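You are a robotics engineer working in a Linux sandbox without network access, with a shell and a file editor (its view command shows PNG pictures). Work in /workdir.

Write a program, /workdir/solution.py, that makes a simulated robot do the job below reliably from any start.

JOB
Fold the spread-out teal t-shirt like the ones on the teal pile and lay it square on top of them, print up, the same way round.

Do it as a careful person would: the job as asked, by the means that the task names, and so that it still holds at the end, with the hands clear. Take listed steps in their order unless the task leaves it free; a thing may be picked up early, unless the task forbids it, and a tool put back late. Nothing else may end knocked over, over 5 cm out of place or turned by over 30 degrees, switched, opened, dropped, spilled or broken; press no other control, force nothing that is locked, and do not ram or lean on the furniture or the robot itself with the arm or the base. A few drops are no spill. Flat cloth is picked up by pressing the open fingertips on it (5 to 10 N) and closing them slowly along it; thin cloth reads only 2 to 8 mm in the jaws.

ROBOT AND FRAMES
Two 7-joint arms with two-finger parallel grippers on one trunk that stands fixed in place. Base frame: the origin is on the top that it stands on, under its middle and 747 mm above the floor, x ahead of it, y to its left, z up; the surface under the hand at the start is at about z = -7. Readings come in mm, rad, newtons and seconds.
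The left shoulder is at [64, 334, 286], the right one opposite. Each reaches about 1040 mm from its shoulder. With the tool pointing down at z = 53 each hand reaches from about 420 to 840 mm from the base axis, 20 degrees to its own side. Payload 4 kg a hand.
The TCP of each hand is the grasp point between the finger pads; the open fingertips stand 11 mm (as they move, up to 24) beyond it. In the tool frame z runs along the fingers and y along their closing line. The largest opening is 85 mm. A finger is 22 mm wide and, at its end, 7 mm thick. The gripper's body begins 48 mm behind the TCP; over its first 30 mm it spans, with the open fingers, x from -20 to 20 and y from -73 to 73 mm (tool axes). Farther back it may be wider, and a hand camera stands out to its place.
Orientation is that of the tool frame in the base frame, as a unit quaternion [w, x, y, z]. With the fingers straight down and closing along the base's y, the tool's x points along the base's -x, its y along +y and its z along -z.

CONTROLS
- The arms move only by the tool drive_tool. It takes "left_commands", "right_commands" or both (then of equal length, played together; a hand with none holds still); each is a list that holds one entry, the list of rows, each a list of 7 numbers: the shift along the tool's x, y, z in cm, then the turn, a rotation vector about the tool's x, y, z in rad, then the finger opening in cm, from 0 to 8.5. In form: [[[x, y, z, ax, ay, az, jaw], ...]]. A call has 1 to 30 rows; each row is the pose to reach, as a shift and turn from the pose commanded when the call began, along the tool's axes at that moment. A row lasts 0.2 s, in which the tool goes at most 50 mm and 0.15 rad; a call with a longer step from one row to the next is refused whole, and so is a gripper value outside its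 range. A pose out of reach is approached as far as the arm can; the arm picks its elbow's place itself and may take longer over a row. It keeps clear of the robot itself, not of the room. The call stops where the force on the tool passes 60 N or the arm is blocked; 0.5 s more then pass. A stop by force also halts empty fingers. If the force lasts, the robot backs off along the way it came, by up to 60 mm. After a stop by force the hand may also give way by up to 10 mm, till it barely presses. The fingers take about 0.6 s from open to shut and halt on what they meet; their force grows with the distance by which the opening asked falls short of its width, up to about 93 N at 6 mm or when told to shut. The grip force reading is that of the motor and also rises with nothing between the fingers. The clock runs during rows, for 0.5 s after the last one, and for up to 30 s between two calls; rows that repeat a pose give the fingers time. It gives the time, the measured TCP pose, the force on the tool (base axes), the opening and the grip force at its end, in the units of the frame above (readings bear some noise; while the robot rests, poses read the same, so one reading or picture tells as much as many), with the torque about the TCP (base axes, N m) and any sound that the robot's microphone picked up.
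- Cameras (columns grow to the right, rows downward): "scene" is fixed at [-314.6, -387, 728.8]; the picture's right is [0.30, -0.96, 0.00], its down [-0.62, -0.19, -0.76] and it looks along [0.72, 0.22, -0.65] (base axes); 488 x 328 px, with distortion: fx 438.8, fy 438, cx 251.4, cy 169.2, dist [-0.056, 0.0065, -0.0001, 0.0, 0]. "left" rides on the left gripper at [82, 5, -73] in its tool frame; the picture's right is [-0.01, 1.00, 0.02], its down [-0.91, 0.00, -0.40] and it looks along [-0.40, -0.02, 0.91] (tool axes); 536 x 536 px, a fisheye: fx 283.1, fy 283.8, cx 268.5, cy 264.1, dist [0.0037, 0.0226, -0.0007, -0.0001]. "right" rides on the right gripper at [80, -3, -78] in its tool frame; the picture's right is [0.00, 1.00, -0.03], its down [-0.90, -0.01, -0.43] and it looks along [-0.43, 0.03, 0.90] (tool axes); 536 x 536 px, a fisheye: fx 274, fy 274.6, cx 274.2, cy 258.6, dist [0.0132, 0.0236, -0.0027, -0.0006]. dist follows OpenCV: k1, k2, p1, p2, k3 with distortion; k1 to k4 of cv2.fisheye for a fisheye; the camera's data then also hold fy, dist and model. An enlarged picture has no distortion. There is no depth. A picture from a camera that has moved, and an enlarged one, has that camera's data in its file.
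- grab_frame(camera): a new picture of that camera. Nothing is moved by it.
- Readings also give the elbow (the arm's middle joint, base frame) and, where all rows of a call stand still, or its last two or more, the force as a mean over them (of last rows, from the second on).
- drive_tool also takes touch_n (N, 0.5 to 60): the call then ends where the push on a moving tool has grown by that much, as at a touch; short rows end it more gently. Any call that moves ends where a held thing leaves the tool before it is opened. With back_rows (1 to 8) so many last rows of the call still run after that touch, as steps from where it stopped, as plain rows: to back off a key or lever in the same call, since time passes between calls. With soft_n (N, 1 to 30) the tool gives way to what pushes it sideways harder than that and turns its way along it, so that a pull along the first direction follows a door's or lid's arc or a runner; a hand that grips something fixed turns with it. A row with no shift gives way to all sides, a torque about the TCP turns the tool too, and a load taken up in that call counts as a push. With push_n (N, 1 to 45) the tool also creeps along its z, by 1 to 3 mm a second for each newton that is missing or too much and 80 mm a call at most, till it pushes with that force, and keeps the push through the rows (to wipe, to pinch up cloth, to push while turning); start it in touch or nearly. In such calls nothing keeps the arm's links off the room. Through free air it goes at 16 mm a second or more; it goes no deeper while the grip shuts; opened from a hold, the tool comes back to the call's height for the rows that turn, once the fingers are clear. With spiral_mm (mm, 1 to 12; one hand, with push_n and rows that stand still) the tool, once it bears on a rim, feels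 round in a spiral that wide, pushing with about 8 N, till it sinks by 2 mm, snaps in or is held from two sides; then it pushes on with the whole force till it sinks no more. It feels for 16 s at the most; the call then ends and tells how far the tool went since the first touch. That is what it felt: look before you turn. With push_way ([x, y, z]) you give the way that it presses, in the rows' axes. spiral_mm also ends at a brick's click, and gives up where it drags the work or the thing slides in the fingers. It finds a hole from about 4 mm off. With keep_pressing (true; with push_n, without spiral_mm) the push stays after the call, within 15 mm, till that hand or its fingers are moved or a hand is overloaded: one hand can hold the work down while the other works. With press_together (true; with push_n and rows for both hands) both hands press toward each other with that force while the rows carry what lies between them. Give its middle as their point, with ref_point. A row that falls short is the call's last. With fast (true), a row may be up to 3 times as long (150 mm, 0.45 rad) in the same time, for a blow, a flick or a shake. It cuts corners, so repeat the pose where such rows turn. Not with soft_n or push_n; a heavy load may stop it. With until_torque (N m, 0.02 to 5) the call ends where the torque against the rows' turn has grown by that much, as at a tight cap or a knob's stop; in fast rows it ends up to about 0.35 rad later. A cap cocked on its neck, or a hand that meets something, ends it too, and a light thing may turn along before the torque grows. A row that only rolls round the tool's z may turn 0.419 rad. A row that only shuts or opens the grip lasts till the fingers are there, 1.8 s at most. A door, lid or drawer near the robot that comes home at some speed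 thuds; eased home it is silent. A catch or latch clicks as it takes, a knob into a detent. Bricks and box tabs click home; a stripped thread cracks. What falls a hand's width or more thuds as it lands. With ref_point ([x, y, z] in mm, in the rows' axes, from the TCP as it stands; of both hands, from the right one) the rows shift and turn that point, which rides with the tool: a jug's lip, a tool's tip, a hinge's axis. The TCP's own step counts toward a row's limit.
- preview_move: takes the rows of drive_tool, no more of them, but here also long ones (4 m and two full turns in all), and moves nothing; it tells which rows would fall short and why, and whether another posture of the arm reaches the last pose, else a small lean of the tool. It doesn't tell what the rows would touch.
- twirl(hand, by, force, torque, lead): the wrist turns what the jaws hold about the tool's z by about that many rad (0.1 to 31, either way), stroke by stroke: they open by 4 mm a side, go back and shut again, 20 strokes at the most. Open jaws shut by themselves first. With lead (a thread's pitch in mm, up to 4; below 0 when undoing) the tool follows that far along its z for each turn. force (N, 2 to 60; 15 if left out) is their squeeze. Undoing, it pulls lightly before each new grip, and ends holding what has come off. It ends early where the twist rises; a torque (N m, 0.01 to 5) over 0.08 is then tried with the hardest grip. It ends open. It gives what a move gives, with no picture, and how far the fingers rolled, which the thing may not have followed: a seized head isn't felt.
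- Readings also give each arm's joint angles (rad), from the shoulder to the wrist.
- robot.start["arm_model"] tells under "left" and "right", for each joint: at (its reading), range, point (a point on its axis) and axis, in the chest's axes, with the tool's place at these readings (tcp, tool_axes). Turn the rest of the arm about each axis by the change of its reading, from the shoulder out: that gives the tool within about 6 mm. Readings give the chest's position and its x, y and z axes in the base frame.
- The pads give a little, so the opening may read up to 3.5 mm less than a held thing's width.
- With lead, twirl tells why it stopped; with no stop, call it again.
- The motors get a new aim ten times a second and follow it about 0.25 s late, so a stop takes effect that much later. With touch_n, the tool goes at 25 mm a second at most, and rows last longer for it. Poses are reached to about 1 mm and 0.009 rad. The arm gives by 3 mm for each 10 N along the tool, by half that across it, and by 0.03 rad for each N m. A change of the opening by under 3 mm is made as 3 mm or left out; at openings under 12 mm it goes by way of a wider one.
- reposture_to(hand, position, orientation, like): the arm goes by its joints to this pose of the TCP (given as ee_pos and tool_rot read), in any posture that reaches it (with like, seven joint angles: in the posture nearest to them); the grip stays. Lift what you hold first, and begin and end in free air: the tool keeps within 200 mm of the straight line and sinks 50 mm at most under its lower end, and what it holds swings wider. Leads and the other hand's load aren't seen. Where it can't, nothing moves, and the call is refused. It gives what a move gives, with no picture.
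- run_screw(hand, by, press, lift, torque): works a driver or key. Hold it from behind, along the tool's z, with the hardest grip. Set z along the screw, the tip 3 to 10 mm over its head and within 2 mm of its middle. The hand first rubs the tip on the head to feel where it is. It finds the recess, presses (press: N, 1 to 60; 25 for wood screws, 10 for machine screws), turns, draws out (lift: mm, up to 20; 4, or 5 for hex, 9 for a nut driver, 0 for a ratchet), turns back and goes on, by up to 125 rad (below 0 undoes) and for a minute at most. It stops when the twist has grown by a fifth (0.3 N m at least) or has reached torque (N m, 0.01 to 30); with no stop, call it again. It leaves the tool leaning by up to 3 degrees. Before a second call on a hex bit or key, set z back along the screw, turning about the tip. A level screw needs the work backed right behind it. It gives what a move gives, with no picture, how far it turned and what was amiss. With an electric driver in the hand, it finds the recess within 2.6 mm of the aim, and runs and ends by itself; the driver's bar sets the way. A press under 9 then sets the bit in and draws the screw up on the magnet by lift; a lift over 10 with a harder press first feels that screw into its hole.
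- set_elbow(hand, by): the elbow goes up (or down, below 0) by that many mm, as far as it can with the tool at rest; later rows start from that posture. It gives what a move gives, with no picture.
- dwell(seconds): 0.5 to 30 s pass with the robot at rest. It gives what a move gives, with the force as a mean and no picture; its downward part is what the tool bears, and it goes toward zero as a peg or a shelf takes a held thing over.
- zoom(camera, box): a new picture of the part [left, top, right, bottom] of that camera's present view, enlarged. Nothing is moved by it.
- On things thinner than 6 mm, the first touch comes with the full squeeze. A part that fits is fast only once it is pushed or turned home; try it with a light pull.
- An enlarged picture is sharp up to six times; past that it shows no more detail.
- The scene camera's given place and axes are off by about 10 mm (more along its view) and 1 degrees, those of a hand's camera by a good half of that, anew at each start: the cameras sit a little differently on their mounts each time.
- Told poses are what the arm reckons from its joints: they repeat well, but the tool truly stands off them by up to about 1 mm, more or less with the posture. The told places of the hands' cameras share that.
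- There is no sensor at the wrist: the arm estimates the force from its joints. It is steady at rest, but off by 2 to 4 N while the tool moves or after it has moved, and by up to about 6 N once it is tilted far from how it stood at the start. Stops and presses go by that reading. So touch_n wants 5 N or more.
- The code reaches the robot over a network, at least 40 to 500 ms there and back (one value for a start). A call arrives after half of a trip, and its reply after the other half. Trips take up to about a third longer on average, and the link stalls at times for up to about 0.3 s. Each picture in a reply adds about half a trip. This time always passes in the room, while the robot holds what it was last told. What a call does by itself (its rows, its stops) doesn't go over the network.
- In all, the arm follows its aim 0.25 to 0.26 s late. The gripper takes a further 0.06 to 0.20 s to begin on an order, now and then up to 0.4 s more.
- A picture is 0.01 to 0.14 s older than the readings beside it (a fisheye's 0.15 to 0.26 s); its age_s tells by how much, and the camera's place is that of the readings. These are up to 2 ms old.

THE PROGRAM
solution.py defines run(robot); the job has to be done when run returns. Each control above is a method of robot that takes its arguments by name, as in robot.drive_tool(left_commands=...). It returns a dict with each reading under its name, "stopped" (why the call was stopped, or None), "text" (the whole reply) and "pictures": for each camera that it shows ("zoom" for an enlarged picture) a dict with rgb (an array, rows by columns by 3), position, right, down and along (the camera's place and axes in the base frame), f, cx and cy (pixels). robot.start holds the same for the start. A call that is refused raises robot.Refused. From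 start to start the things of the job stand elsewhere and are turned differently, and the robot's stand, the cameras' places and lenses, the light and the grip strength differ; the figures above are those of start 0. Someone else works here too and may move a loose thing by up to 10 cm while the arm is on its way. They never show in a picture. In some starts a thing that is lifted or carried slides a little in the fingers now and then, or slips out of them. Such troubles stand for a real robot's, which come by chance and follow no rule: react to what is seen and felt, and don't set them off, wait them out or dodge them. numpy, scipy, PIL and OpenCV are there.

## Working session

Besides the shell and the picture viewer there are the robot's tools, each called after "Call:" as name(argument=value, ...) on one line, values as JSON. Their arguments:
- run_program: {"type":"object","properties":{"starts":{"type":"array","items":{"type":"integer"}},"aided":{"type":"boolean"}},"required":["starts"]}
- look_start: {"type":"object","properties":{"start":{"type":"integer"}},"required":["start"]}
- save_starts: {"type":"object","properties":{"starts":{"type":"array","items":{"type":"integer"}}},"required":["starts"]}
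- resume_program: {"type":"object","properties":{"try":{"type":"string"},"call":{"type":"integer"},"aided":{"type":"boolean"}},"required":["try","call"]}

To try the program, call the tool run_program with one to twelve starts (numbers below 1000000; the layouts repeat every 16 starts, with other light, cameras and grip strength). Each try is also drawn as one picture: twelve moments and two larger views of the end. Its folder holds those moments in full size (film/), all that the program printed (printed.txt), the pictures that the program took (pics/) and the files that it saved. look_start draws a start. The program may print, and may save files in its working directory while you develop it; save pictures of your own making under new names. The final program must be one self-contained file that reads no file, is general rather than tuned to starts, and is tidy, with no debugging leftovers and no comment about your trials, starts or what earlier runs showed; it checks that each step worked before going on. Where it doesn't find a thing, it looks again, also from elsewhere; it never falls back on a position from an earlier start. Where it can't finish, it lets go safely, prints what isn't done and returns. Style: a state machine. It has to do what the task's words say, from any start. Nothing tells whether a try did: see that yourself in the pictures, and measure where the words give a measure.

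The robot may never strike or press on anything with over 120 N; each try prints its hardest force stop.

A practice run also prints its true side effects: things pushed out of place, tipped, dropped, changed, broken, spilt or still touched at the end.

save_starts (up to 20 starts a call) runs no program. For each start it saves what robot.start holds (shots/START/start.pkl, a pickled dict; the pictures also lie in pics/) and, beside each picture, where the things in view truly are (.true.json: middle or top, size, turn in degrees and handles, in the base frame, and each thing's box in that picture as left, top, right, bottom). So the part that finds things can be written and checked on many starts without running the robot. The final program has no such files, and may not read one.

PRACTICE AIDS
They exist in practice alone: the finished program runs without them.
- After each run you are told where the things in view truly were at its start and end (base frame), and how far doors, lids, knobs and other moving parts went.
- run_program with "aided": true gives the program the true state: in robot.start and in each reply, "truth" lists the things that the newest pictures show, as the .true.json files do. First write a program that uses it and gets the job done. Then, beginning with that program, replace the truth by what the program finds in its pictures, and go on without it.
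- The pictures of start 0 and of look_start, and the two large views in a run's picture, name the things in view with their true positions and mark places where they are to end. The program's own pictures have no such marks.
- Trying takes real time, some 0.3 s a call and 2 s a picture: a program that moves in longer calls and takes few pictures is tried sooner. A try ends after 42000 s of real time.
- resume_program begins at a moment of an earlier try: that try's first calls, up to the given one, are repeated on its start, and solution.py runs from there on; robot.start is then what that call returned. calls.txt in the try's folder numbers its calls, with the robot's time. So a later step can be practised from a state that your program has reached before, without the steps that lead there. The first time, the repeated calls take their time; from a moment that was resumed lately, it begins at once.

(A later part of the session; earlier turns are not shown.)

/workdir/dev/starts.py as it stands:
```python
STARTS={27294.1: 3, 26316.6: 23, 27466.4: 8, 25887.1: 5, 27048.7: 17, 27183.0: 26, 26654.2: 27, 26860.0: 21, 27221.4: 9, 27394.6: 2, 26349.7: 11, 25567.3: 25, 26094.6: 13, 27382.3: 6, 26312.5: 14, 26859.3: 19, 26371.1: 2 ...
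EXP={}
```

```bash
cd /workdir && cat dev/x.py && cat src/a_head.py src/c_plan.py
```

```text
EXP={0:dict(),1:dict(),2:dict(twist=.15),3:dict(twist=.15),4:dict(),5:dict(twist=.3),6:dict(squeeze=10),9:dict(squeeze=10),
 10:dict(jaw=44.),11:dict(jaw=44.,inset=8),12:dict(inset=8),14:dict(jaw=44.)}
"""Fold the spread-out teal t-shirt and lay it on the teal pile.

The shirt stays print up throughout. For each fold both hands pinch the fold
line, lift it until the cloth hangs, and lay it down so that the loose part
trails underneath: first the two sides, then the lower half, which is laid
straight onto the pile.

Lengths are in mm and angles in rad, in the base frame. A hand's pose is
[x, y, z, heading, pitch, tilt]: the place of its fingertips, the direction of
its camera side, and how far its body leans that way and to the left of it. On
a garment, s runs from the hem to the collar and t to the left of that.
"""
from contextlib import suppress
from dataclasses import dataclass
from enum import Enum, auto
from itertools import product

import cv2
import numpy as np
from scipy.optimize import least_squares
from scipy.spatial import ConvexHull
from scipy.spatial.transform import Rotation

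HANDS = ("left", "right")
UP = np.array([0.0, 0.0, 1.0])
TIP = 23.0              # nearly shut fingertips beyond the TCP
OPEN = 85.0
ROW_TIME = 0.2
MAX_ROWS = 30
PRESS_N = 7.0
EMPTY_JAWS = 0.8        # a smaller opening holds no cloth
HOVER = 90.0            # height from which the hands come down to the cloth
TALL_THINGS = 290.0     # other things on the table end below this
LOW_MARGIN = 110.0      # below that, how far the arms may stray beyond the cloth
HIGH_MARGIN = 95.0      # and anywhere, beyond the cloth and their own bases
WORK_GAPS = (10.0, 22.0, 34.0)  # clearances to try within the robot while it holds cloth
ROUTE_GAP = 40.0        # and while it doesn't

# Half the outline (s, t) of a t-shirt from hem to neck; it is scaled to the one in view.
HALF_SHIRT = np.array([(0, 136), (211, 137), (192, 175), (266, 221), (326, 115),
                       (353, 57), (363, 47), (351, 28), (349, 0)], float)
SHIRT = np.vstack([HALF_SHIRT, HALF_SHIRT[-2::-1] * [1, -1]])
SHIRT_LENGTH = SHIRT[:, 0].max()
FLAME_S = 243.0         # the flame of the printed candle


class Trouble(Exception):
    """A step can't go on as planned."""


# ---------------------------------------------------------------- geometry

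def wrap(angle):
    return (angle + np.pi) % (2 * np.pi) - np.pi


def unit(angle):
    return np.array([np.cos(angle), np.sin(angle)])


def bearing(vector):
    return np.arctan2(vector[..., 1], vector[..., 0])


def norm(vectors):
    return np.linalg.norm(vectors, axis=-1)


def excess(values):
    return np.maximum(values, 0.0)


@dataclass
class Frame:
    """A garment's own (s, t) coordinates on the table."""
    origin: np.ndarray
    heading: float

    @property
    def axes(self):
        return np.array([unit(self.heading), unit(self.heading + np.pi / 2)])

    def to_base(self, st):
        return self.origin + np.asarray(st, float) @ self.axes

    def to_local(self, xy):
        return (np.asarray(xy, float) - self.origin) @ self.axes.T


def hand_pose(place, z, heading, lean=(0, 0)):
    """A pose whose lean is given as a level vector in the base frame."""
    return np.r_[place, z, heading, Frame(np.zeros(2), heading).to_local(lean)]


def tool_frames(poses):
    """TCP positions and tool axes (as columns) of hand poses."""
    poses = np.atleast_2d(poses)
    axes = Rotation.from_euler("ZXY", poses[:, [3, 5, 4]] * [1, -1, 1]).as_matrix() * [1, -1, -1]
    return poses[:, :3] - TIP * axes[:, :, 2], axes


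def pose_of(tcp, quaternion):
    axes = Rotation.from_quat(np.roll(quaternion, -1)).as_matrix()
    heading, tilt, pitch = Rotation.from_matrix(axes * [1, -1, -1]).as_euler("ZXY")
    return np.r_[tcp + TIP * axes[:, 2], heading, pitch, -tilt]


def drawn_back(poses, distance):
    """The poses moved back along their own fingers."""
    poses = np.array(poses)
    poses[:, :3] -= distance * tool_frames(poses)[1][:, :, 2]
    return poses


# ---------------------------------------------------------------- reach planning

class ArmModel:
    """One arm, elbow up, as a chain of balls."""

    # Centres in the tool frame and radii: fingers, knuckles, cameras, body and wrist.
    HAND = np.array([(0, 0, 0, 18), (0, 36, -52, 26), (0, -36, -52, 26), (88, 0, -85, 28),
                     (52, 22, -155, 26), (52, -22, -155, 26), (0, 0, -105, 40),
                     (0, 0, -155, 47), (0, 0, -205, 52), (0, 0, -260, 66), (0, 0, -310, 72)], float)
    FOREARM = np.linspace(0.17, 0.83, 5)
    UPPER_ARM = np.linspace(0.87, 0.0, 8)
    COLUMN = np.linspace(0.8, 0.1, 5)
    RADII = np.r_[HAND[:, 3], 60, [50] * 4, 68, [58] * 8, [50] * 5]

    def __init__(self, description, chest):
        joints = np.array(description["point"]) + chest
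        self.shoulder = np.r_[joints[0, :2], joints[1, 2]]
        self.upper = norm(joints[3] - joints[1])
        self.fore = norm(joints[5] - joints[3])
        self.wrist_to_tcp = norm(np.array(description["tcp"]) + chest - joints[5])
        self.sense = np.sign(description["axis"][0][2])
        bent = description["range"][3][1]
        self.nearest = np.sqrt(self.upper ** 2 + self.fore ** 2 + 2 * self.upper * self.fore * np.cos(bent))

    def skeleton(self, poses):
        """TCP, tool axes, wrist and elbow for each pose."""
        tcp, axes = tool_frames(poses)
        wrist = tcp - self.wrist_to_tcp * axes[:, :, 2]
        span = norm(wrist - self.shoulder)[:, None]
        out = (wrist - self.shoulder) / span
        span = np.clip(span, self.upper - self.fore + 1, self.upper + self.fore - 1)
        along = (self.upper ** 2 - self.fore ** 2 + span ** 2) / (2 * span)
        rise = UP - out * out[:, 2:]
        elbow = self.shoulder + along * out + np.sqrt(self.upper ** 2 - along ** 2) * rise / norm(rise)[:, None]
        return tcp, axes, wrist, elbow

    def azimuth(self, poses):
        return bearing(self.skeleton(poses)[2] - self.shoulder)

    def joints(self, pose):
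        """The joint angles of the elbow-up posture."""
        _, axes, wrist, elbow = (part[0] for part in self.skeleton(pose))
        angles, frame = [], np.eye(3)
        for link in (elbow - self.shoulder, wrist - elbow, axes[:, 2]):
            link = frame.T @ link
            turn, bend = bearing(link), np.arctan2(norm(link[:2]), link[2])
            straight = 0.0 if angles else self.azimuth(pose)[0]
            if abs(wrap(turn - straight)) > np.pi / 2:
                turn, bend = wrap(turn + np.pi), -bend
            frame = frame @ Rotation.from_euler("ZY", [turn, bend]).as_matrix()
            angles += [self.sense * turn, bend]
        return np.array(angles + [self.sense * bearing(-frame.T @ axes[:, 0])])

    def balls_and_strain(self, poses, gap):
        """Ball centres, and by how much (roughly in mm) each pose passes the arm's limits."""
        tcp, axes, wrist, elbow = self.skeleton(poses)
        balls = np.concatenate([
            tcp[:, None] + self.HAND[:, :3] @ axes.transpose(0, 2, 1),
            wrist[:, None] + self.FOREARM[:, None] * (elbow - wrist)[:, None],
            elbow[:, None],
            self.shoulder + self.UPPER_ARM[:, None] * (elbow - self.shoulder)[:, None],
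            np.broadcast_to(self.shoulder * np.c_[np.ones((5, 2)), self.COLUMN], (len(tcp), 5, 3))], axis=1)
        span = norm(wrist - self.shoulder)
        roll = wrap(poses[:, 3] - bearing(wrist - self.shoulder))
        bend = np.arccos(np.clip(((wrist - elbow) * axes[:, :, 2]).sum(1) / norm(wrist - elbow), -1, 1))
        own = clearance(balls[:, :9], self.RADII[:9], balls[:, -13:], self.RADII[-13:])
        return balls, excess(np.c_[self.nearest + 14 - span, span - self.upper - self.fore + 10,
                                   100 * (abs(roll) - 2.8), 200 * (bend - 1.95), gap - own])


def clearance(balls, radii, others, other_radii):
    """The smallest gap between two sets of balls."""
    squares = (balls ** 2).sum(2)[:, :, None] + (others ** 2).sum(2)[:, None] - 2 * balls @ others.transpose(0, 2, 1)
    return (np.sqrt(excess(squares)) - radii[:, None] - other_radii).min(axis=(1, 2))


def beyond(fence, balls, radii):
    """How far each ball reaches out of a convex fence."""
    return (balls[..., :2] @ fence[:, :2].T + fence[:, 2]).max(2) + radii


class Planner:
    """Leans and routes the hands so that both arms reach their poses and stay clear of things."""

    # The camera mast between the arms: centres and radii.
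    MAST = np.array([(0, 0, 35, 48), (20, 0, 110, 42), (-60, 0, 115, 45)]
                    + [(25 - 0.23 * z, 0, z, 42) for z in range(170, 800, 60)], float)

    def __init__(self, start):
        chest = np.array(start["chest position"])
        self.arms = [ArmModel(start["arm_model"][hand], chest) for hand in HANDS]
        self.bases = np.array([arm.shoulder[:2] for arm in self.arms])
        self.low_fence = self.high_fence = None

    def work_around(self, points):
        """Keep the arms near these points: down low, off other things, and up high, off the room."""
        bases = np.vstack([self.bases + 45 * unit(angle) for angle in np.arange(8) * np.pi / 4])
        self.low_fence = ConvexHull(points).equations
        self.high_fence = ConvexHull(np.vstack([points, bases, bases - [200, 0]])).equations

    def strain(self, pairs, gap):
        """For pairs of poses (n, 2, 6): the amounts by which they break each limit."""
        parts, chains = [], []
        for arm, poses in zip(self.arms, pairs.transpose(1, 0, 2)):
            balls, own = arm.balls_and_strain(poses, gap)
            outer, radii = balls[:, :17], arm.RADII[:17]
            undersides = outer[..., 2] - radii
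            astray = np.minimum(beyond(self.low_fence, outer, radii) - LOW_MARGIN, TALL_THINGS - undersides)
            parts += [own, gap - clearance(outer, radii, self.MAST[None, :, :3], self.MAST[:, 3]),
                      beyond(self.high_fence, outer, radii).max(1) - HIGH_MARGIN, astray.max(1),
                      poses[:, 2] + 15 - undersides[:, 1:].min(1)]
            chains.append(balls)
        parts.append(gap - clearance(chains[0], ArmModel.RADII, chains[1], ArmModel.RADII))
        return excess(np.column_stack(parts))

    def relax(self, pairs, gap, steady=0.0):
        """Adjust the leans along a path; returns the path and its cost.

        A path of several poses pinches at its second one. There both fingertips
        of a hand stay level, and steady weighs any change of that lean later on.
        """
        pairs = np.array(pairs, float)
        count = len(pairs)
        wanted = pairs[:, :, 4:].ravel()
        each = np.eye(count)
        rules = [np.eye(4 * count) * 10, np.kron(np.diff(each, axis=0), np.eye(4)) * 12]
        if count > 1:
            rules += [np.kron(each[1], np.diag([0, 600, 0, 600])),
                      np.kron(each[2:-1] - each[1], np.diag([steady, 0, steady, 0]))]
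        rules = np.vstack(rules)
        probes = np.zeros((5, 1, 2, 6))
        probes[1:, 0, :, 4:] = 0.01 * np.eye(4).reshape(4, 2, 2)
        change, best = np.zeros(4 * count), (None, np.inf)
        for damping in np.geomspace(300, 30000, 16):
            pairs[:, :, 4:] = (wanted + change).reshape(count, 2, 2)
            strain = self.strain((pairs + probes).reshape(-1, 2, 6), gap).reshape(5, count, -1)
            cost = np.sqrt(((strain[0] ** 2).sum() + ((rules @ change) ** 2).sum()) / count) + strain[0].max()
            if cost < best[1]:
                best = pairs.copy(), cost
            if cost < 0.1:
                break
            slopes = (strain[1:] - strain[0]).transpose(1, 0, 2) / 0.01
            hessian = rules.T @ rules
            gradient = hessian @ change + np.einsum("nij,nj->ni", slopes, strain[0]).ravel()
            for i, slope in enumerate(slopes):
                hessian[4 * i:4 * i + 4, 4 * i:4 * i + 4] += slope @ slope.T
            change -= np.clip(np.linalg.solve(hessian + damping * np.eye(4 * count), gradient), -0.15, 0.15)
        return best

    def to_polar(self, pairs):
        """Poses with the distance and the direction from each hand's own base in place of x and y."""
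        out = pairs[..., :2] - self.bases
        return np.concatenate([norm(out)[..., None], bearing(out)[..., None], pairs[..., 2:]], axis=-1)

    def from_polar(self, pairs):
        out = pairs[..., :1] * np.stack([np.cos(pairs[..., 1]), np.sin(pairs[..., 1])], axis=-1)
        return np.concatenate([self.bases + out, pairs[..., 2:]], axis=-1)

    def route(self, start, goal):
        """Waypoints through free air, by two corners at which each hand may draw back toward its base."""
        ends = self.to_polar(np.array([start, goal]))
        homes = ends * [0, 0, 0, 1, 0, 0] + [[220, -0.3, 330, -0.3, 0, 0], [220, 0.3, 330, 0.3, 0, 0]]
        homes[..., 3] -= ends[..., 1]
        shares = np.array(list(product((0.15, 0.55, 1.0), repeat=4))).reshape(-1, 2, 2, 1)
        corners = np.concatenate([[np.linspace(*ends, 4)[1:3]], ends + shares * (homes - ends)])
        blend = excess(1 - abs(np.linspace(0, 3, 19)[:, None] - np.arange(4)))
        floor = np.minimum(ends[..., 2].min(0), 130)
        dice = np.random.default_rng(0)
        for scale in np.geomspace(1.5, 0.3, 10):
            paths = self.from_polar(np.einsum("sk,kij->sij", blend[:, ::3], ends)
                                    + np.einsum("sk,nkij->nsij", blend[:, 1:3], corners))
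            strain = self.strain(paths.reshape(-1, 2, 6), ROUTE_GAP).reshape(len(paths), len(blend), -1)
            strain = excess(strain - strain[:, [0, -1]].max(1, keepdims=True) * blend[:, ::3].sum(1)[:, None])
            effort = ((np.diff(paths, axis=1) * [1, 1, 1, 200, 600, 600]) ** 2).sum(axis=(1, 2, 3))
            costs = (strain ** 2).sum(axis=(1, 2)) + (excess(floor - paths[..., 2]) ** 2).sum(axis=(1, 2))
            best = (costs + 0.002 * effort).argmin()
            if costs[best] < 20:
                break
            nudges = dice.normal(size=(60, 2, 2, 6)) * (dice.random((60, 2, 2, 6)) < 0.25)
            nudges[0] = 0
            corners = corners[best] + scale * nudges * [40, 0.12, 40, 0.3, 0.1, 0.1]
        if strain[best].max() > ROUTE_GAP:
            raise Trouble("there is no clear way for the arms")
        return paths[best, 1:]


def side_fold_path(frame, side, pinches, height, drag, table, turns):
    """Pinch a side's fold line, lift it inward till the flap hangs, and lay it back down."""
    outward = side * frame.axes[1]
    profile = [(0, HOVER, 0), (0, 0, 0), (-0.3 * height, 0.55 * height, 0), (-0.92 * height, height, 0),
               (-0.45 * height, 0.5 * height, 0.1), (-14, 24, 0.2), (drag, 13, 0.2), (drag + 10, HOVER, 0.1)]
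    return np.array([[hand_pose(frame.to_base(pinch) + shift * outward, table + z, frame.heading + turn, lean * outward)
                      for pinch, turn in zip(pinches, turns)] for shift, z, lean in profile])


def stacking_path(strip, spread, hang, table, pile, pile_top, bases, turns):
    """Pinch across the strip, lift it, and lay it on the pile from the collar's end back.

    The origins of strip and pile are the middle of the fold, before and after.
    """
    swing = wrap(pile.heading - strip.heading)
    high = pile_top + hang + 25
    over = pile.to_base([hang + 10, 0])
    stations = [(strip.origin, z, 0) for z in (table + HOVER, table, table + hang / 2, high - 15)]
    for share in (0.25, 0.5, 0.75):
        place = strip.origin + share * (over - strip.origin)
        for base in bases:
            place[0] = max(place[0], base[0] + np.sqrt(excess(200 ** 2 - (place[1] - base[1]) ** 2)))
        stations.append((place, high, share))
    stations.append((over, high, 1))
    for s, z in ((hang + 4, hang - 4), (92, 100), (25, 45), (2, 32), (0, P['rel']), (0, HOVER)):
        stations.append((pile.to_base([s, 0]), pile_top + z, 1))
    path = []
    extra = [0, 0, 0.6, 1, 1, 1, 1, 1, 1, 0.8, 0.2, 0, 0, 0]
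    for (place, z, share), e in zip(stations, extra):
        heading = strip.heading + share * swing - np.pi / 2
        left = -unit(heading)
        # The arm that reaches across stays in front of the bases.
        ahead = np.outer(norm(bases - place) > 450, [excess(bases[0, 0] + 130 - place[0]) / 330, 0])
        path.append([hand_pose(place + k * (spread - e * P['squeeze']) * left, z, heading + turn, k * (0.1 + e * P['twist']) * left + lean)
                     for k, turn, lean in zip((1, -1), turns, ahead)])
```

```bash
cd /workdir && cat src/d_motion.py src/e_job.py; cat dev/hooks.py dev/mk.sh
```

```text
# ---------------------------------------------------------------- moving

class Arms:
    """Drives both hands together and keeps track of what they were told."""

    def __init__(self, robot):
        self.robot, self.reply = robot, robot.start
        self.planner = Planner(robot.start)
        self.jaws = np.minimum(self.read("gripper_width"), OPEN)
        self.poses = self.measured()

    def read(self, name):
        return np.array([self.reply[f"{hand}_{name}"] for hand in HANDS], float)

    def measured(self):
        """The measured poses, their headings counted the way the wrists are wound."""
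        poses = np.array([pose_of(*told) for told in zip(self.read("ee_pos"), self.read("tool_rot"))])
        for arm, pose, joints in zip(self.planner.arms, poses, self.read("joint angles")):
            wound = arm.azimuth(pose)[0] + arm.sense * (joints[6] + joints[4] * np.cos(joints[5]))
            pose[3] = wound + wrap(pose[3] - wound)
        return poses

    def rows(self, steps, jaws):
        """The arguments of drive_tool for a list of pose pairs."""
        commands = {}
        for k, hand in enumerate(HANDS):
            (origin,), (basis,) = tool_frames(self.poses[k])
            tcp, axes = tool_frames(steps[:, k])
            turns = Rotation.from_matrix(basis.T @ axes).as_rotvec()
            opening = np.full(len(steps), jaws[k] / 10)
            commands[f"{hand}_commands"] = [np.c_[(tcp - origin) @ basis / 10, turns, opening].tolist()]
        return commands

    def spaced(self, waypoints, shift, turn):
        """Even steps from the present poses through the waypoints."""
        steps = [self.poses]
        for goal in np.array(waypoints, float):
            last = steps[-1]
            goal[:, 3] = last[:, 3] + wrap(goal[:, 3] - last[:, 3])
            travel = norm(tool_frames(goal)[0] - tool_frames(last)[0]).max() / shift
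            swing = (abs(goal - last)[:, 3] + norm((goal - last)[:, 4:])).max() / turn
            steps += list(np.linspace(last, goal, int(max(travel, swing)) + 2)[1:])
        return np.array(steps[1:])

    def follow(self, waypoints, speed=230.0, jaws=None):
        """Go through the waypoints; raises Trouble where the arms stop short."""
        jaws = self.jaws if jaws is None else np.broadcast_to(np.array(jaws, float), 2)
        steps = self.spaced(waypoints, speed * ROW_TIME, 0.145)
        for first in range(0, len(steps), MAX_ROWS):
            part = steps[first:first + MAX_ROWS]
            self.reply = self.robot.drive_tool(**self.rows(part, jaws))
            self.poses, self.jaws = part[-1], jaws
            measured = self.measured()
            short = "out of reach" in self.reply["text"]
            if self.reply["stopped"] or short or norm((measured - self.poses)[:, :3]).max() > 8:
                self.poses = measured
                if self.reply["stopped"] or norm((measured - part[-1])[:, :3]).max() > 12:
                    raise Trouble(self.reply["stopped"] or "a pose was out of reach")

    def can_follow(self, waypoints):
        steps = self.spaced(waypoints, 1000.0, 1.0)
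        text = self.robot.preview_move(**self.rows(steps, self.jaws))["text"]
        print("PREVIEW", text[:600])
        return "short by" not in text

    def travel(self, goal, jaws=None):
        """Go to a pair of poses through free air, with the elbows up at the end."""
        goal = np.array(goal)
        for arm, pose in zip(self.planner.arms, goal):
            outward = arm.azimuth(pose)[0]
            pose[3] = outward + wrap(pose[3] - outward)
        for _ in range(2):
            route = self.planner.route(self.poses, goal)
            try:
                self.follow(route, jaws=jaws)
                break
            except Trouble:
                self.raise_elbows(5)
        else:
            self.reposture(goal)
            self.follow([goal], jaws=jaws)
        self.raise_elbows(35)

    def reposture(self, goal):
        """Have the robot find its own way for each hand that is not at the goal."""
        for k, (hand, arm, pose) in enumerate(zip(HANDS, self.planner.arms, goal)):
            if norm((pose - self.poses[k]) * [1, 1, 1, 100, 300, 300]) < 15:
                continue
            (tcp,), (axes,) = tool_frames(pose)
            turn = np.roll(Rotation.from_matrix(axes).as_quat(), 1)
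            self.reply = self.robot.reposture_to(hand=hand, position=(tcp + 30 * UP).tolist(),
                                                 orientation=turn.tolist(), like=arm.joints(pose).tolist())
            self.poses = self.measured()

    def raise_elbows(self, allowed_swing):
        """Bring back up each elbow that has swung to a side."""
        for k, (hand, arm) in enumerate(zip(HANDS, self.planner.arms)):
            if norm(arm.skeleton(self.poses[k])[3][0] - self.read("elbow")[k]) > allowed_swing:
                with suppress(self.robot.Refused):
                    self.reply = self.robot.set_elbow(hand=hand, by=150.0)

    def press(self):
        """Let the fingertips creep down until they bear on the cloth; returns whether they do."""
        along = tool_frames(self.poses)[1][:, :, 2]
        idle = -(self.read("wrist_force") * along).sum(1)
        push = float(PRESS_N + np.clip(idle.mean() - 1, -2, 3))
        for _ in range(4):
            self.reply = self.robot.drive_tool(**self.rows(np.array([self.poses] * 7), self.jaws), push_n=push)
            borne = -(self.read("wrist_force") * along).sum(1) - idle
            self.poses = self.poses.copy()
            self.poses[:, :3] = self.measured()[:, :3] + 0.3 * excess(borne)[:, None] * along
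            if (borne + idle).min() > push - 2.2:
                return True
        return False

    def pinch(self):
        """Shut both grips; returns whether both hold cloth."""
        self.follow([self.poses, self.poses], jaws=0.0)
        return self.holding().all()

    def holding(self):
        return (self.jaws == 0) & (self.read("gripper_width") > EMPTY_JAWS)

    def let_go(self, opening, clear):
        """Open a little, draw the fingers out of the cloth and go on to the clear poses."""
        self.follow([self.poses, self.poses, drawn_back(self.poses, 22), clear], speed=160, jaws=opening)

# ---------------------------------------------------------------- the job

class State(Enum):
    SEARCH = auto()
    CALIBRATE = auto()
    MEASURE_PILE = auto()
    INSPECT = auto()
    FOLD_SIDE = auto()
    STACK = auto()
    VERIFY = auto()
    GIVE_UP = auto()
    DONE = auto()


class Job:
    LOOK_HEIGHT = 340.0
    PILE_LOOK_HEIGHT = 250.0

    def __init__(self, robot):
        self.robot, self.arms = robot, Arms(robot)
        self.planner = self.arms.planner
        self.eye = 1                    # the hand whose camera does the measuring
        self.camera_error = np.zeros(6)
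        self.cloth_z = 0.0              # height of flat cloth, as seen
        self.table = None               # height of the fingertips on the table, as felt
        self.scale = np.ones(2)
        self.shirt_at = self.pile_at = self.shirt = self.pile = None
        self.sighting = None
        self.places = np.zeros((0, 2))
        self.folds = {1: 0, -1: 0}
        self.open_sides = []
        self.problem = ""

    def run(self):
        steps = {State.SEARCH: self.search, State.CALIBRATE: self.calibrate,
                 State.MEASURE_PILE: self.measure_pile, State.INSPECT: self.inspect,
                 State.FOLD_SIDE: self.fold_side, State.STACK: self.stack,
                 State.VERIFY: self.verify}
        state = self.first
        while state is not State.DONE:
            state = steps[state]()

    first = State.SEARCH

    # Looking

    def snap(self, middle, height, radius=330.0):
        camera = HANDS[self.eye]
        picture = self.robot.grab_frame(camera=camera)["pictures"][camera]
        return TopView(picture, self.camera_error, middle, height, radius)

    def look(self, spot, height, rolls=np.linspace(-2.1, 2.1, 7), offset=(0, 0)):
        """Hold the eye over a spot, with the other hand drawn back, and take a picture."""
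        bases, now, pairs = self.planner.bases, self.arms.poses, []
        for roll, swing, other_roll in product(rolls, np.linspace(-1.2, 1.2, 7), (-1.8, 0.0, 1.8)):
            heading = bearing(spot + offset - bases[1]) + roll
            pairs.append([np.r_[bases[0] + 215 * unit(swing), self.LOOK_HEIGHT, swing + other_roll, 0, 0],
                          np.r_[spot + offset - 40 * unit(heading), self.cloth_z + height, heading, 0, 0]])
        pairs = np.array(pairs)
        effort = norm((pairs - now)[..., :4] * [1, 1, 0, 150]).sum(1)
        best = (self.planner.strain(pairs, ROUTE_GAP).sum(1) + 0.01 * effort).argmin()
        self.arms.travel(self.planner.relax([pairs[best]], WORK_GAPS[1])[0][0])
        self.arms.reply = self.robot.dwell(seconds=0.5)
        return self.snap(spot, self.cloth_z)

    def fence_in(self, *places):
        """Add places to those that the arms may work at."""
        self.places = np.vstack([self.places, *places])
        self.planner.work_around(self.places)

    # States

    def search(self):
        """Find the spread shirt and the pile, going by the teal in the first pictures."""
        pictures = self.robot.start["pictures"]
        hints = {camera: TopView(picture, np.zeros(6), (300, 0), 0.0, 800.0, 4.0).patches()
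                 for camera, picture in pictures.items()}
        near = sorted(hints["left"] + hints["right"], key=lambda patch: -patch.area)
        near = [patch for patch in near if patch.area > 4000 and patch.middle[0] < 520]
        self.planner.work_around(np.vstack([self.arms.poses[:, :2] * 0.8] + [patch.outline for patch in near]))
        spots = [patch.middle for patch in near[:1]]
        spots += [patch.middle for patch in near[1:] + hints["scene"] if patch.middle[0] < 520]
        spots += [np.array([260.0, y]) for y in (-100, -500, 200)]
        visited = []
        while spots and (self.shirt_at is None or self.pile_at is None):
            spot = spots.pop(0)
            known = [place for place in (self.shirt_at, self.pile_at) if place is not None]
            if any(norm(spot - p) < 25 for p in visited) or any(norm(spot - p) < 230 for p in known):
                continue
            visited.append(spot)
            view = self.look(spot, self.LOOK_HEIGHT)
            for patch in view.patches():
                if patch.flame is None or patch.area < 12000:
                    continue
                if patch.area < 45000:
                    self.pile_at = patch.middle if patch.whole else self.pile_at
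                elif patch.whole and norm(patch.middle - spot) < 70:
                    self.shirt_at, self.sighting = patch.middle, (view, patch)
                spots.insert(0, patch.middle)
        if self.shirt_at is None or self.pile_at is None:
            raise Trouble("the spread shirt or the pile was not found")
        return State.CALIBRATE

    def calibrate(self):
        """Learn how the eye's camera sits, from views of the flat shirt from opposite sides."""
        outward = bearing(self.shirt_at - self.planner.arms[self.eye].shoulder[:2])
        turn = 1.3 * np.sign(self.arms.poses[self.eye, 3] - outward)
        sightings = []
        for heading, shift, height in ((turn, 80, 0), (turn, -80, 0), (-turn, 0, -30)):
            view = self.look(self.shirt_at, self.LOOK_HEIGHT + height, [heading], (shift - 50) * unit(outward))
            sightings += [(view, patch) for patch in view.patches()[:1] if patch.flame]
        error, height, scale, misfit = calibrate(sightings, self.cloth_z)
        print("CAL", error, height, scale, misfit)
        self.camera_error, self.cloth_z, self.scale = error, height, scale
        return State.MEASURE_PILE

    def measure_pile(self):
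        """Find the pile's height from two views of its print, and its outline from straight above."""
        aside = 130 * unit(bearing(self.shirt_at - self.pile_at))
        views = [self.look(self.pile_at, self.PILE_LOOK_HEIGHT, offset=offset) for offset in (aside, (0, 0))]
        flames = [[f for f in view.flames() if norm(f.origin - self.pile_at) < 150] for view in views]
        if not all(flames):
            raise Trouble("the pile's print was not seen")
        flame = crossing(views, [found[0].origin for found in flames])
        view = TopView(views[1].picture, self.camera_error, self.pile_at, flame[2] - 10, 250.0)
        patch = min(view.patches(), key=lambda patch: norm(patch.middle - flame[:2]))
        self.pile = measure_pile(patch, Frame(flame[:2], flames[1][0].heading), flame[2])
        self.pile_at = self.pile.frame.origin
        print("PILE", self.pile.frame.origin, np.degrees(self.pile.frame.heading), self.pile.size, self.pile.flame, self.pile.top)
        self.fence_in(self.sighting[1].outline, self.pile.frame.to_base(self.pile.outline * 1.6))
        return State.INSPECT

    def inspect(self):
        """Look at the shirt and decide what it needs next."""
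        view = self.look(self.shirt_at, self.LOOK_HEIGHT)
        if any(self.folds.values()):
            view = TopView(view.picture, self.camera_error, self.shirt_at, self.cloth_z + 4)
        patch = view.patches()[0]
        self.shirt, self.shirt_at = Shirt(patch, self.scale), patch.middle
        self.fence_in(self.shirt.frame.to_base(SHIRT * self.scale * [1, 0.8]))
        print("SHIRT", self.shirt.frame.origin, np.degrees(self.shirt.frame.heading), self.shirt.hem, self.shirt.collar, self.shirt.frame.to_local(patch.flame.origin))
        for side in (1, -1):
            print("   ", side, self.shirt.reach(side).round())
        self.open_sides = [side for side in (1, -1) if not self.folds[side]]
        return State.FOLD_SIDE if self.open_sides else State.STACK

    def note_table(self):
        """Tie the heights that were seen to the table that is felt; returns their change."""
        self.table = (self.arms.measured()[:, 2] - 10 * np.sin(norm(self.arms.poses[:, 4:]))).mean() - 2
        change = self.table + 2 - self.cloth_z
        self.cloth_z += change
        self.pile.top += change
        self.camera_error[:3] += change * self.sighting[0].axes[:, 2]
        print("TABLE", self.table, change, self.pile.top)
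        return change

    def approach(self, options, opening, steady):
        """Go above the start of the easiest path that the arms can follow; returns its key and the path."""
        plans = [(*self.planner.relax(path, WORK_GAPS[0], steady), key, 0) for key, path in options.items()]
        for _ in range(7):
            plans.sort(key=lambda plan: plan[1])
            path, cost, key, level = plans.pop(0)
            print("PLAN", key, level, round(cost, 1), path[1].round(2).tolist(), path[-2, :, 4:].round(2).tolist())
            if cost > 40:
                break
            self.arms.travel(path[0], jaws=opening)
            if self.arms.can_follow(path[1:]):
                return key, path
            if level + 1 < len(WORK_GAPS):
                plans.append((*self.planner.relax(options[key], WORK_GAPS[level + 1], steady), key, level + 1))
        raise Trouble("the arms can't reach this fold")

    def take_hold(self, path):
        """Pinch the cloth at the start of the path."""
        self.arms.follow([drawn_back(path[1], 22 if self.table is None else 13)], speed=170)
        if not self.arms.press():
            raise Trouble("the fingers did not find the table")
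        if self.table is None:
            path[:, :, 2] += self.note_table()
        view = self.snap(self.arms.poses[self.eye, :2], self.cloth_z + 3, 250.0)
        print("MOVED", view.differs_from(self.shirt.patch.outline))
        if not self.arms.pinch():
            raise Trouble("the cloth was not caught")

    def fold_side(self):
        """Fold one side, sleeve and all, under the body."""
        frame, side = self.shirt.frame, self.open_sides[0]
        table = self.cloth_z - 2 if self.table is None else self.table
        hem, shoulder, height, drag = P['f2']
        if len(self.open_sides) == 2:
            # The first fold also draws the shirt away from the nearer arm's base.
            base = min(self.planner.bases, key=lambda base: norm(base - self.shirt_at))
            away = unit(bearing(self.shirt_at - base)) @ frame.axes[1]
            side = 1 if away > 0 else -1
            hem, shoulder, height, drag = P['f1']
            drag += abs(away) * np.clip(335 - norm(base - self.shirt_at), 0, 60)
            self.fence_in(frame.to_base(SHIRT * self.scale * [1, 0.5] + [0, side * drag]))
        pinches = [(self.shirt.hem + 25, side * hem), (self.shirt.collar - 48, side * shoulder)]
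        options = {(order, *turns): side_fold_path(frame, side, pinches[::order], height, drag, table, turns)
                   for order, *turns in product((1, -1), (0, np.pi), (0, np.pi))}
        _, path = self.approach(options, 26.0, 15.0)
        self.take_hold(path)
        self.folds[side] += 1
        self.arms.follow(path[2:4], speed=140)
        self.arms.follow(path[4:-1], speed=120)
        self.arms.let_go(20.0, path[-1])
        return State.INSPECT

    def stack(self):
        """Lift the strip by its middle, so that it hangs in half, and lay it on the pile."""
        shirt, pile = self.shirt, self.pile
        left, right = shirt.reach(1), shirt.reach(-1)
        slope, offset = np.polyfit(shirt.stations, (left - right) / 2, 1)
        middle = (shirt.hem + shirt.collar) / 2 - 4
        strip = Frame(shirt.frame.to_base([middle, offset + slope * middle]), shirt.frame.heading + slope)
        spread = max(np.interp(middle, shirt.stations, left + right) / 2 - P['inset'], 46)
        length = shirt.collar - middle
        target = Frame(pile.frame.to_base([20 - length / 2, 0]), pile.frame.heading)
        options = {turns: stacking_path(strip, spread, length - P['jaw'] / 2, self.table, target, pile.top + 5,
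                                        self.planner.bases, turns) for turns in product((0, np.pi), repeat=2)}
        _, path = self.approach(options, P['jaw'], 40.0)
        self.take_hold(path)
        self.arms.follow(path[2:4], speed=120)
        self.snap(self.pile_at, pile.top, 250.0)
        self.arms.follow(path[4:8], speed=150)
        view = self.snap(self.pile_at, pile.top, 250.0)
        print("PILEFLAME", [(pile.frame.to_local(f.origin) - pile.flame, wrap(f.heading - pile.frame.heading)) for f in view.flames()])
        self.arms.follow(path[8:-1], speed=100)
        self.arms.let_go(25.0, path[-1])
        return State.VERIFY

    def verify(self):
        self.look(self.pile_at, self.PILE_LOOK_HEIGHT)
        return State.DONE


P = dict(f1=(60, 64, 150, 45), f2=(64, 70, 142, 15), inset=14, jaw=36.0, rel=20, squeeze=0, twist=0)


def run(robot):
    Job(robot).run()

# ======== development hooks ========
import time, pickle, sys
np.set_printoptions(precision=3,suppress=True,linewidth=200)
import builtins,traceback
def print(*a):
    with open('log.txt','a') as f: builtins.print(*a,file=f)
class Spy:
    def __init__(s,r): s.r=r; s.start=r.start; s.Refused=r.Refused; s.n=0; s.t0=time.time()
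    def __getattr__(s,name):
        def call(**kw):
            s.n+=1
            try: l=getattr(s.r,name)(**kw)
            except s.r.Refused as e: print('#',s.n,name,'REFUSED',e); raise
            f=sys._getframe(1); who=f.f_code.co_name+'<'+f.f_back.f_code.co_name
            if name in('drive_tool','set_elbow','reposture_to'):
                print(f"#{s.n} {who} t{l['clock']} r{time.time()-s.t0:.0f}",' | '.join(f"{np.round(l[h+'_ee_pos']).astype(int).tolist()} Fz{l[h+'_wrist_force'][2]} w{l[h+'_gripper_width']} g{l[h+'_grip_force']} q{np.round(l[h+'_joint angles'],1).tolist()}".replace(', ',',') for h in HANDS))
                for line in l['text'].split('\n'):
                    if not line.startswith(('left_','right_','clock','chest','left joints','right joints')): print('   !!',line)
            if name=='grab_frame' and l.get('truth'):
                for t in l['truth']:
                    if t['name']=='teal t-shirt': print('   TRUTH',t['own_corners'],t['neck'],t['top_z'],t['centre'],t['lies_open'])
                    if t['name'].startswith('folded') and t['centre'][2]>16: print('   TPILE',t['centre'],t['yaw'])
            return l
        return call
_n=[0]
_init=TopView.__init__
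def _tv(self,*a,**k):
    _init(self,*a,**k); _n[0]+=1
    if self.step<2:
        im=np.clip(self.rgb,0,255).astype('u1')
        for f in self.flames():
            p=(f.origin-self.xy[0,0])/self.step; cv2.circle(im,tuple(p.astype(int)),1,(255,0,255),-1)
        cv2.imwrite(f'tv{_n[0]:02d}_{sys._getframe(2).f_code.co_name}.png',im.transpose(1,0,2)[::-1,::-1,::-1])
TopView.__init__=_tv
_verify=Job.verify
def _v(self):
    try: return _verify(self)
    finally:
        pic=self.robot.grab_frame(camera=HANDS[self.eye])['pictures'][HANDS[self.eye]]; P=self.pile
        S,T=np.meshgrid(np.arange(130,-130,-.5),np.arange(130,-130,-.5),indexing='ij')
        v=TopView.__new__(TopView); v.place,v.axes=camera_frame(pic,self.camera_error); v.height=P.top+12
        c,r,_=pixels_of(pic,v.rays(P.frame.to_base(np.dstack([S,T]))))
        im=cv2.remap(pic['rgb'],c,r,cv2.INTER_CUBIC)
        cv2.rectangle(im,(260-163,260-178),(260+163,260+178),(255,0,255),1); cv2.imwrite('end.png',im[...,::-1])
        try:
            v=P.frame.axes[1]
            goal=self.arms.poses.copy(); goal[0]=hand_pose(P.frame.origin+190*v+20*P.frame.axes[0],self.table+30,bearing(-v),0.95*v); goal[1,2]+=60
            if self.planner.strain(goal[None],10).max()>3: goal=self.planner.relax([goal],10)[0][0]
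            self.arms.travel(goal); self.robot.dwell(seconds=.5)
            pic=self.robot.grab_frame(camera='left')['pictures']['left']
            place,axes=camera_frame(pic,np.zeros(6))
            S,Z=np.meshgrid(np.arange(-150,150,.6),np.arange(150,-150,-.6))
            X=np.dstack([P.frame.to_base(np.dstack([S,0*S])),Z+self.table])
            c,r,_=pixels_of(pic,(X-place)@axes.T); cv2.imwrite('side.png',cv2.remap(pic['rgb'],c,r,cv2.INTER_CUBIC)[...,::-1])
        except Exception as e: print('side view failed',e)
Job.verify=_v
def _dump(name):
    f=getattr(Job,name)
    def g(self):
        d={k:v for k,v in self.__dict__.items() if k in('eye','camera_error','cloth_z','table','scale','shirt_at','pile_at','folds')}
        if self.pile: d['pile']=(self.pile.frame.origin,self.pile.frame.heading,self.pile.size,self.pile.outline[::4],self.pile.flame,self.pile.top); d['places']=self.places
        print('==',name,'after call',self.robot.n); pickle.dump(d,open(f'state_{self.robot.n}.pkl','wb'))
        return f(self)
    setattr(Job,name,g)
for n_ in ('inspect','fold_side','stack','verify'): _dump(n_)
def run(robot):
    n=STARTS.get(round(robot.start['pictures']['left']['f']+robot.start['pictures']['right']['cx']*7+robot.start['pictures']['right']['cy']*91,1)); P.update(EXP.get(n,{})); print('PARAM',n,P)
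    try: Job(Spy(robot)).run()
    except Exception as e: print(traceback.format_exc()); builtins.print('FAILED',repr(e))
cd /workdir; cat src/[a-e]_*.py dev/hooks.py dev/starts.py "$@" > solution.py; python3 -c "import solution"
```

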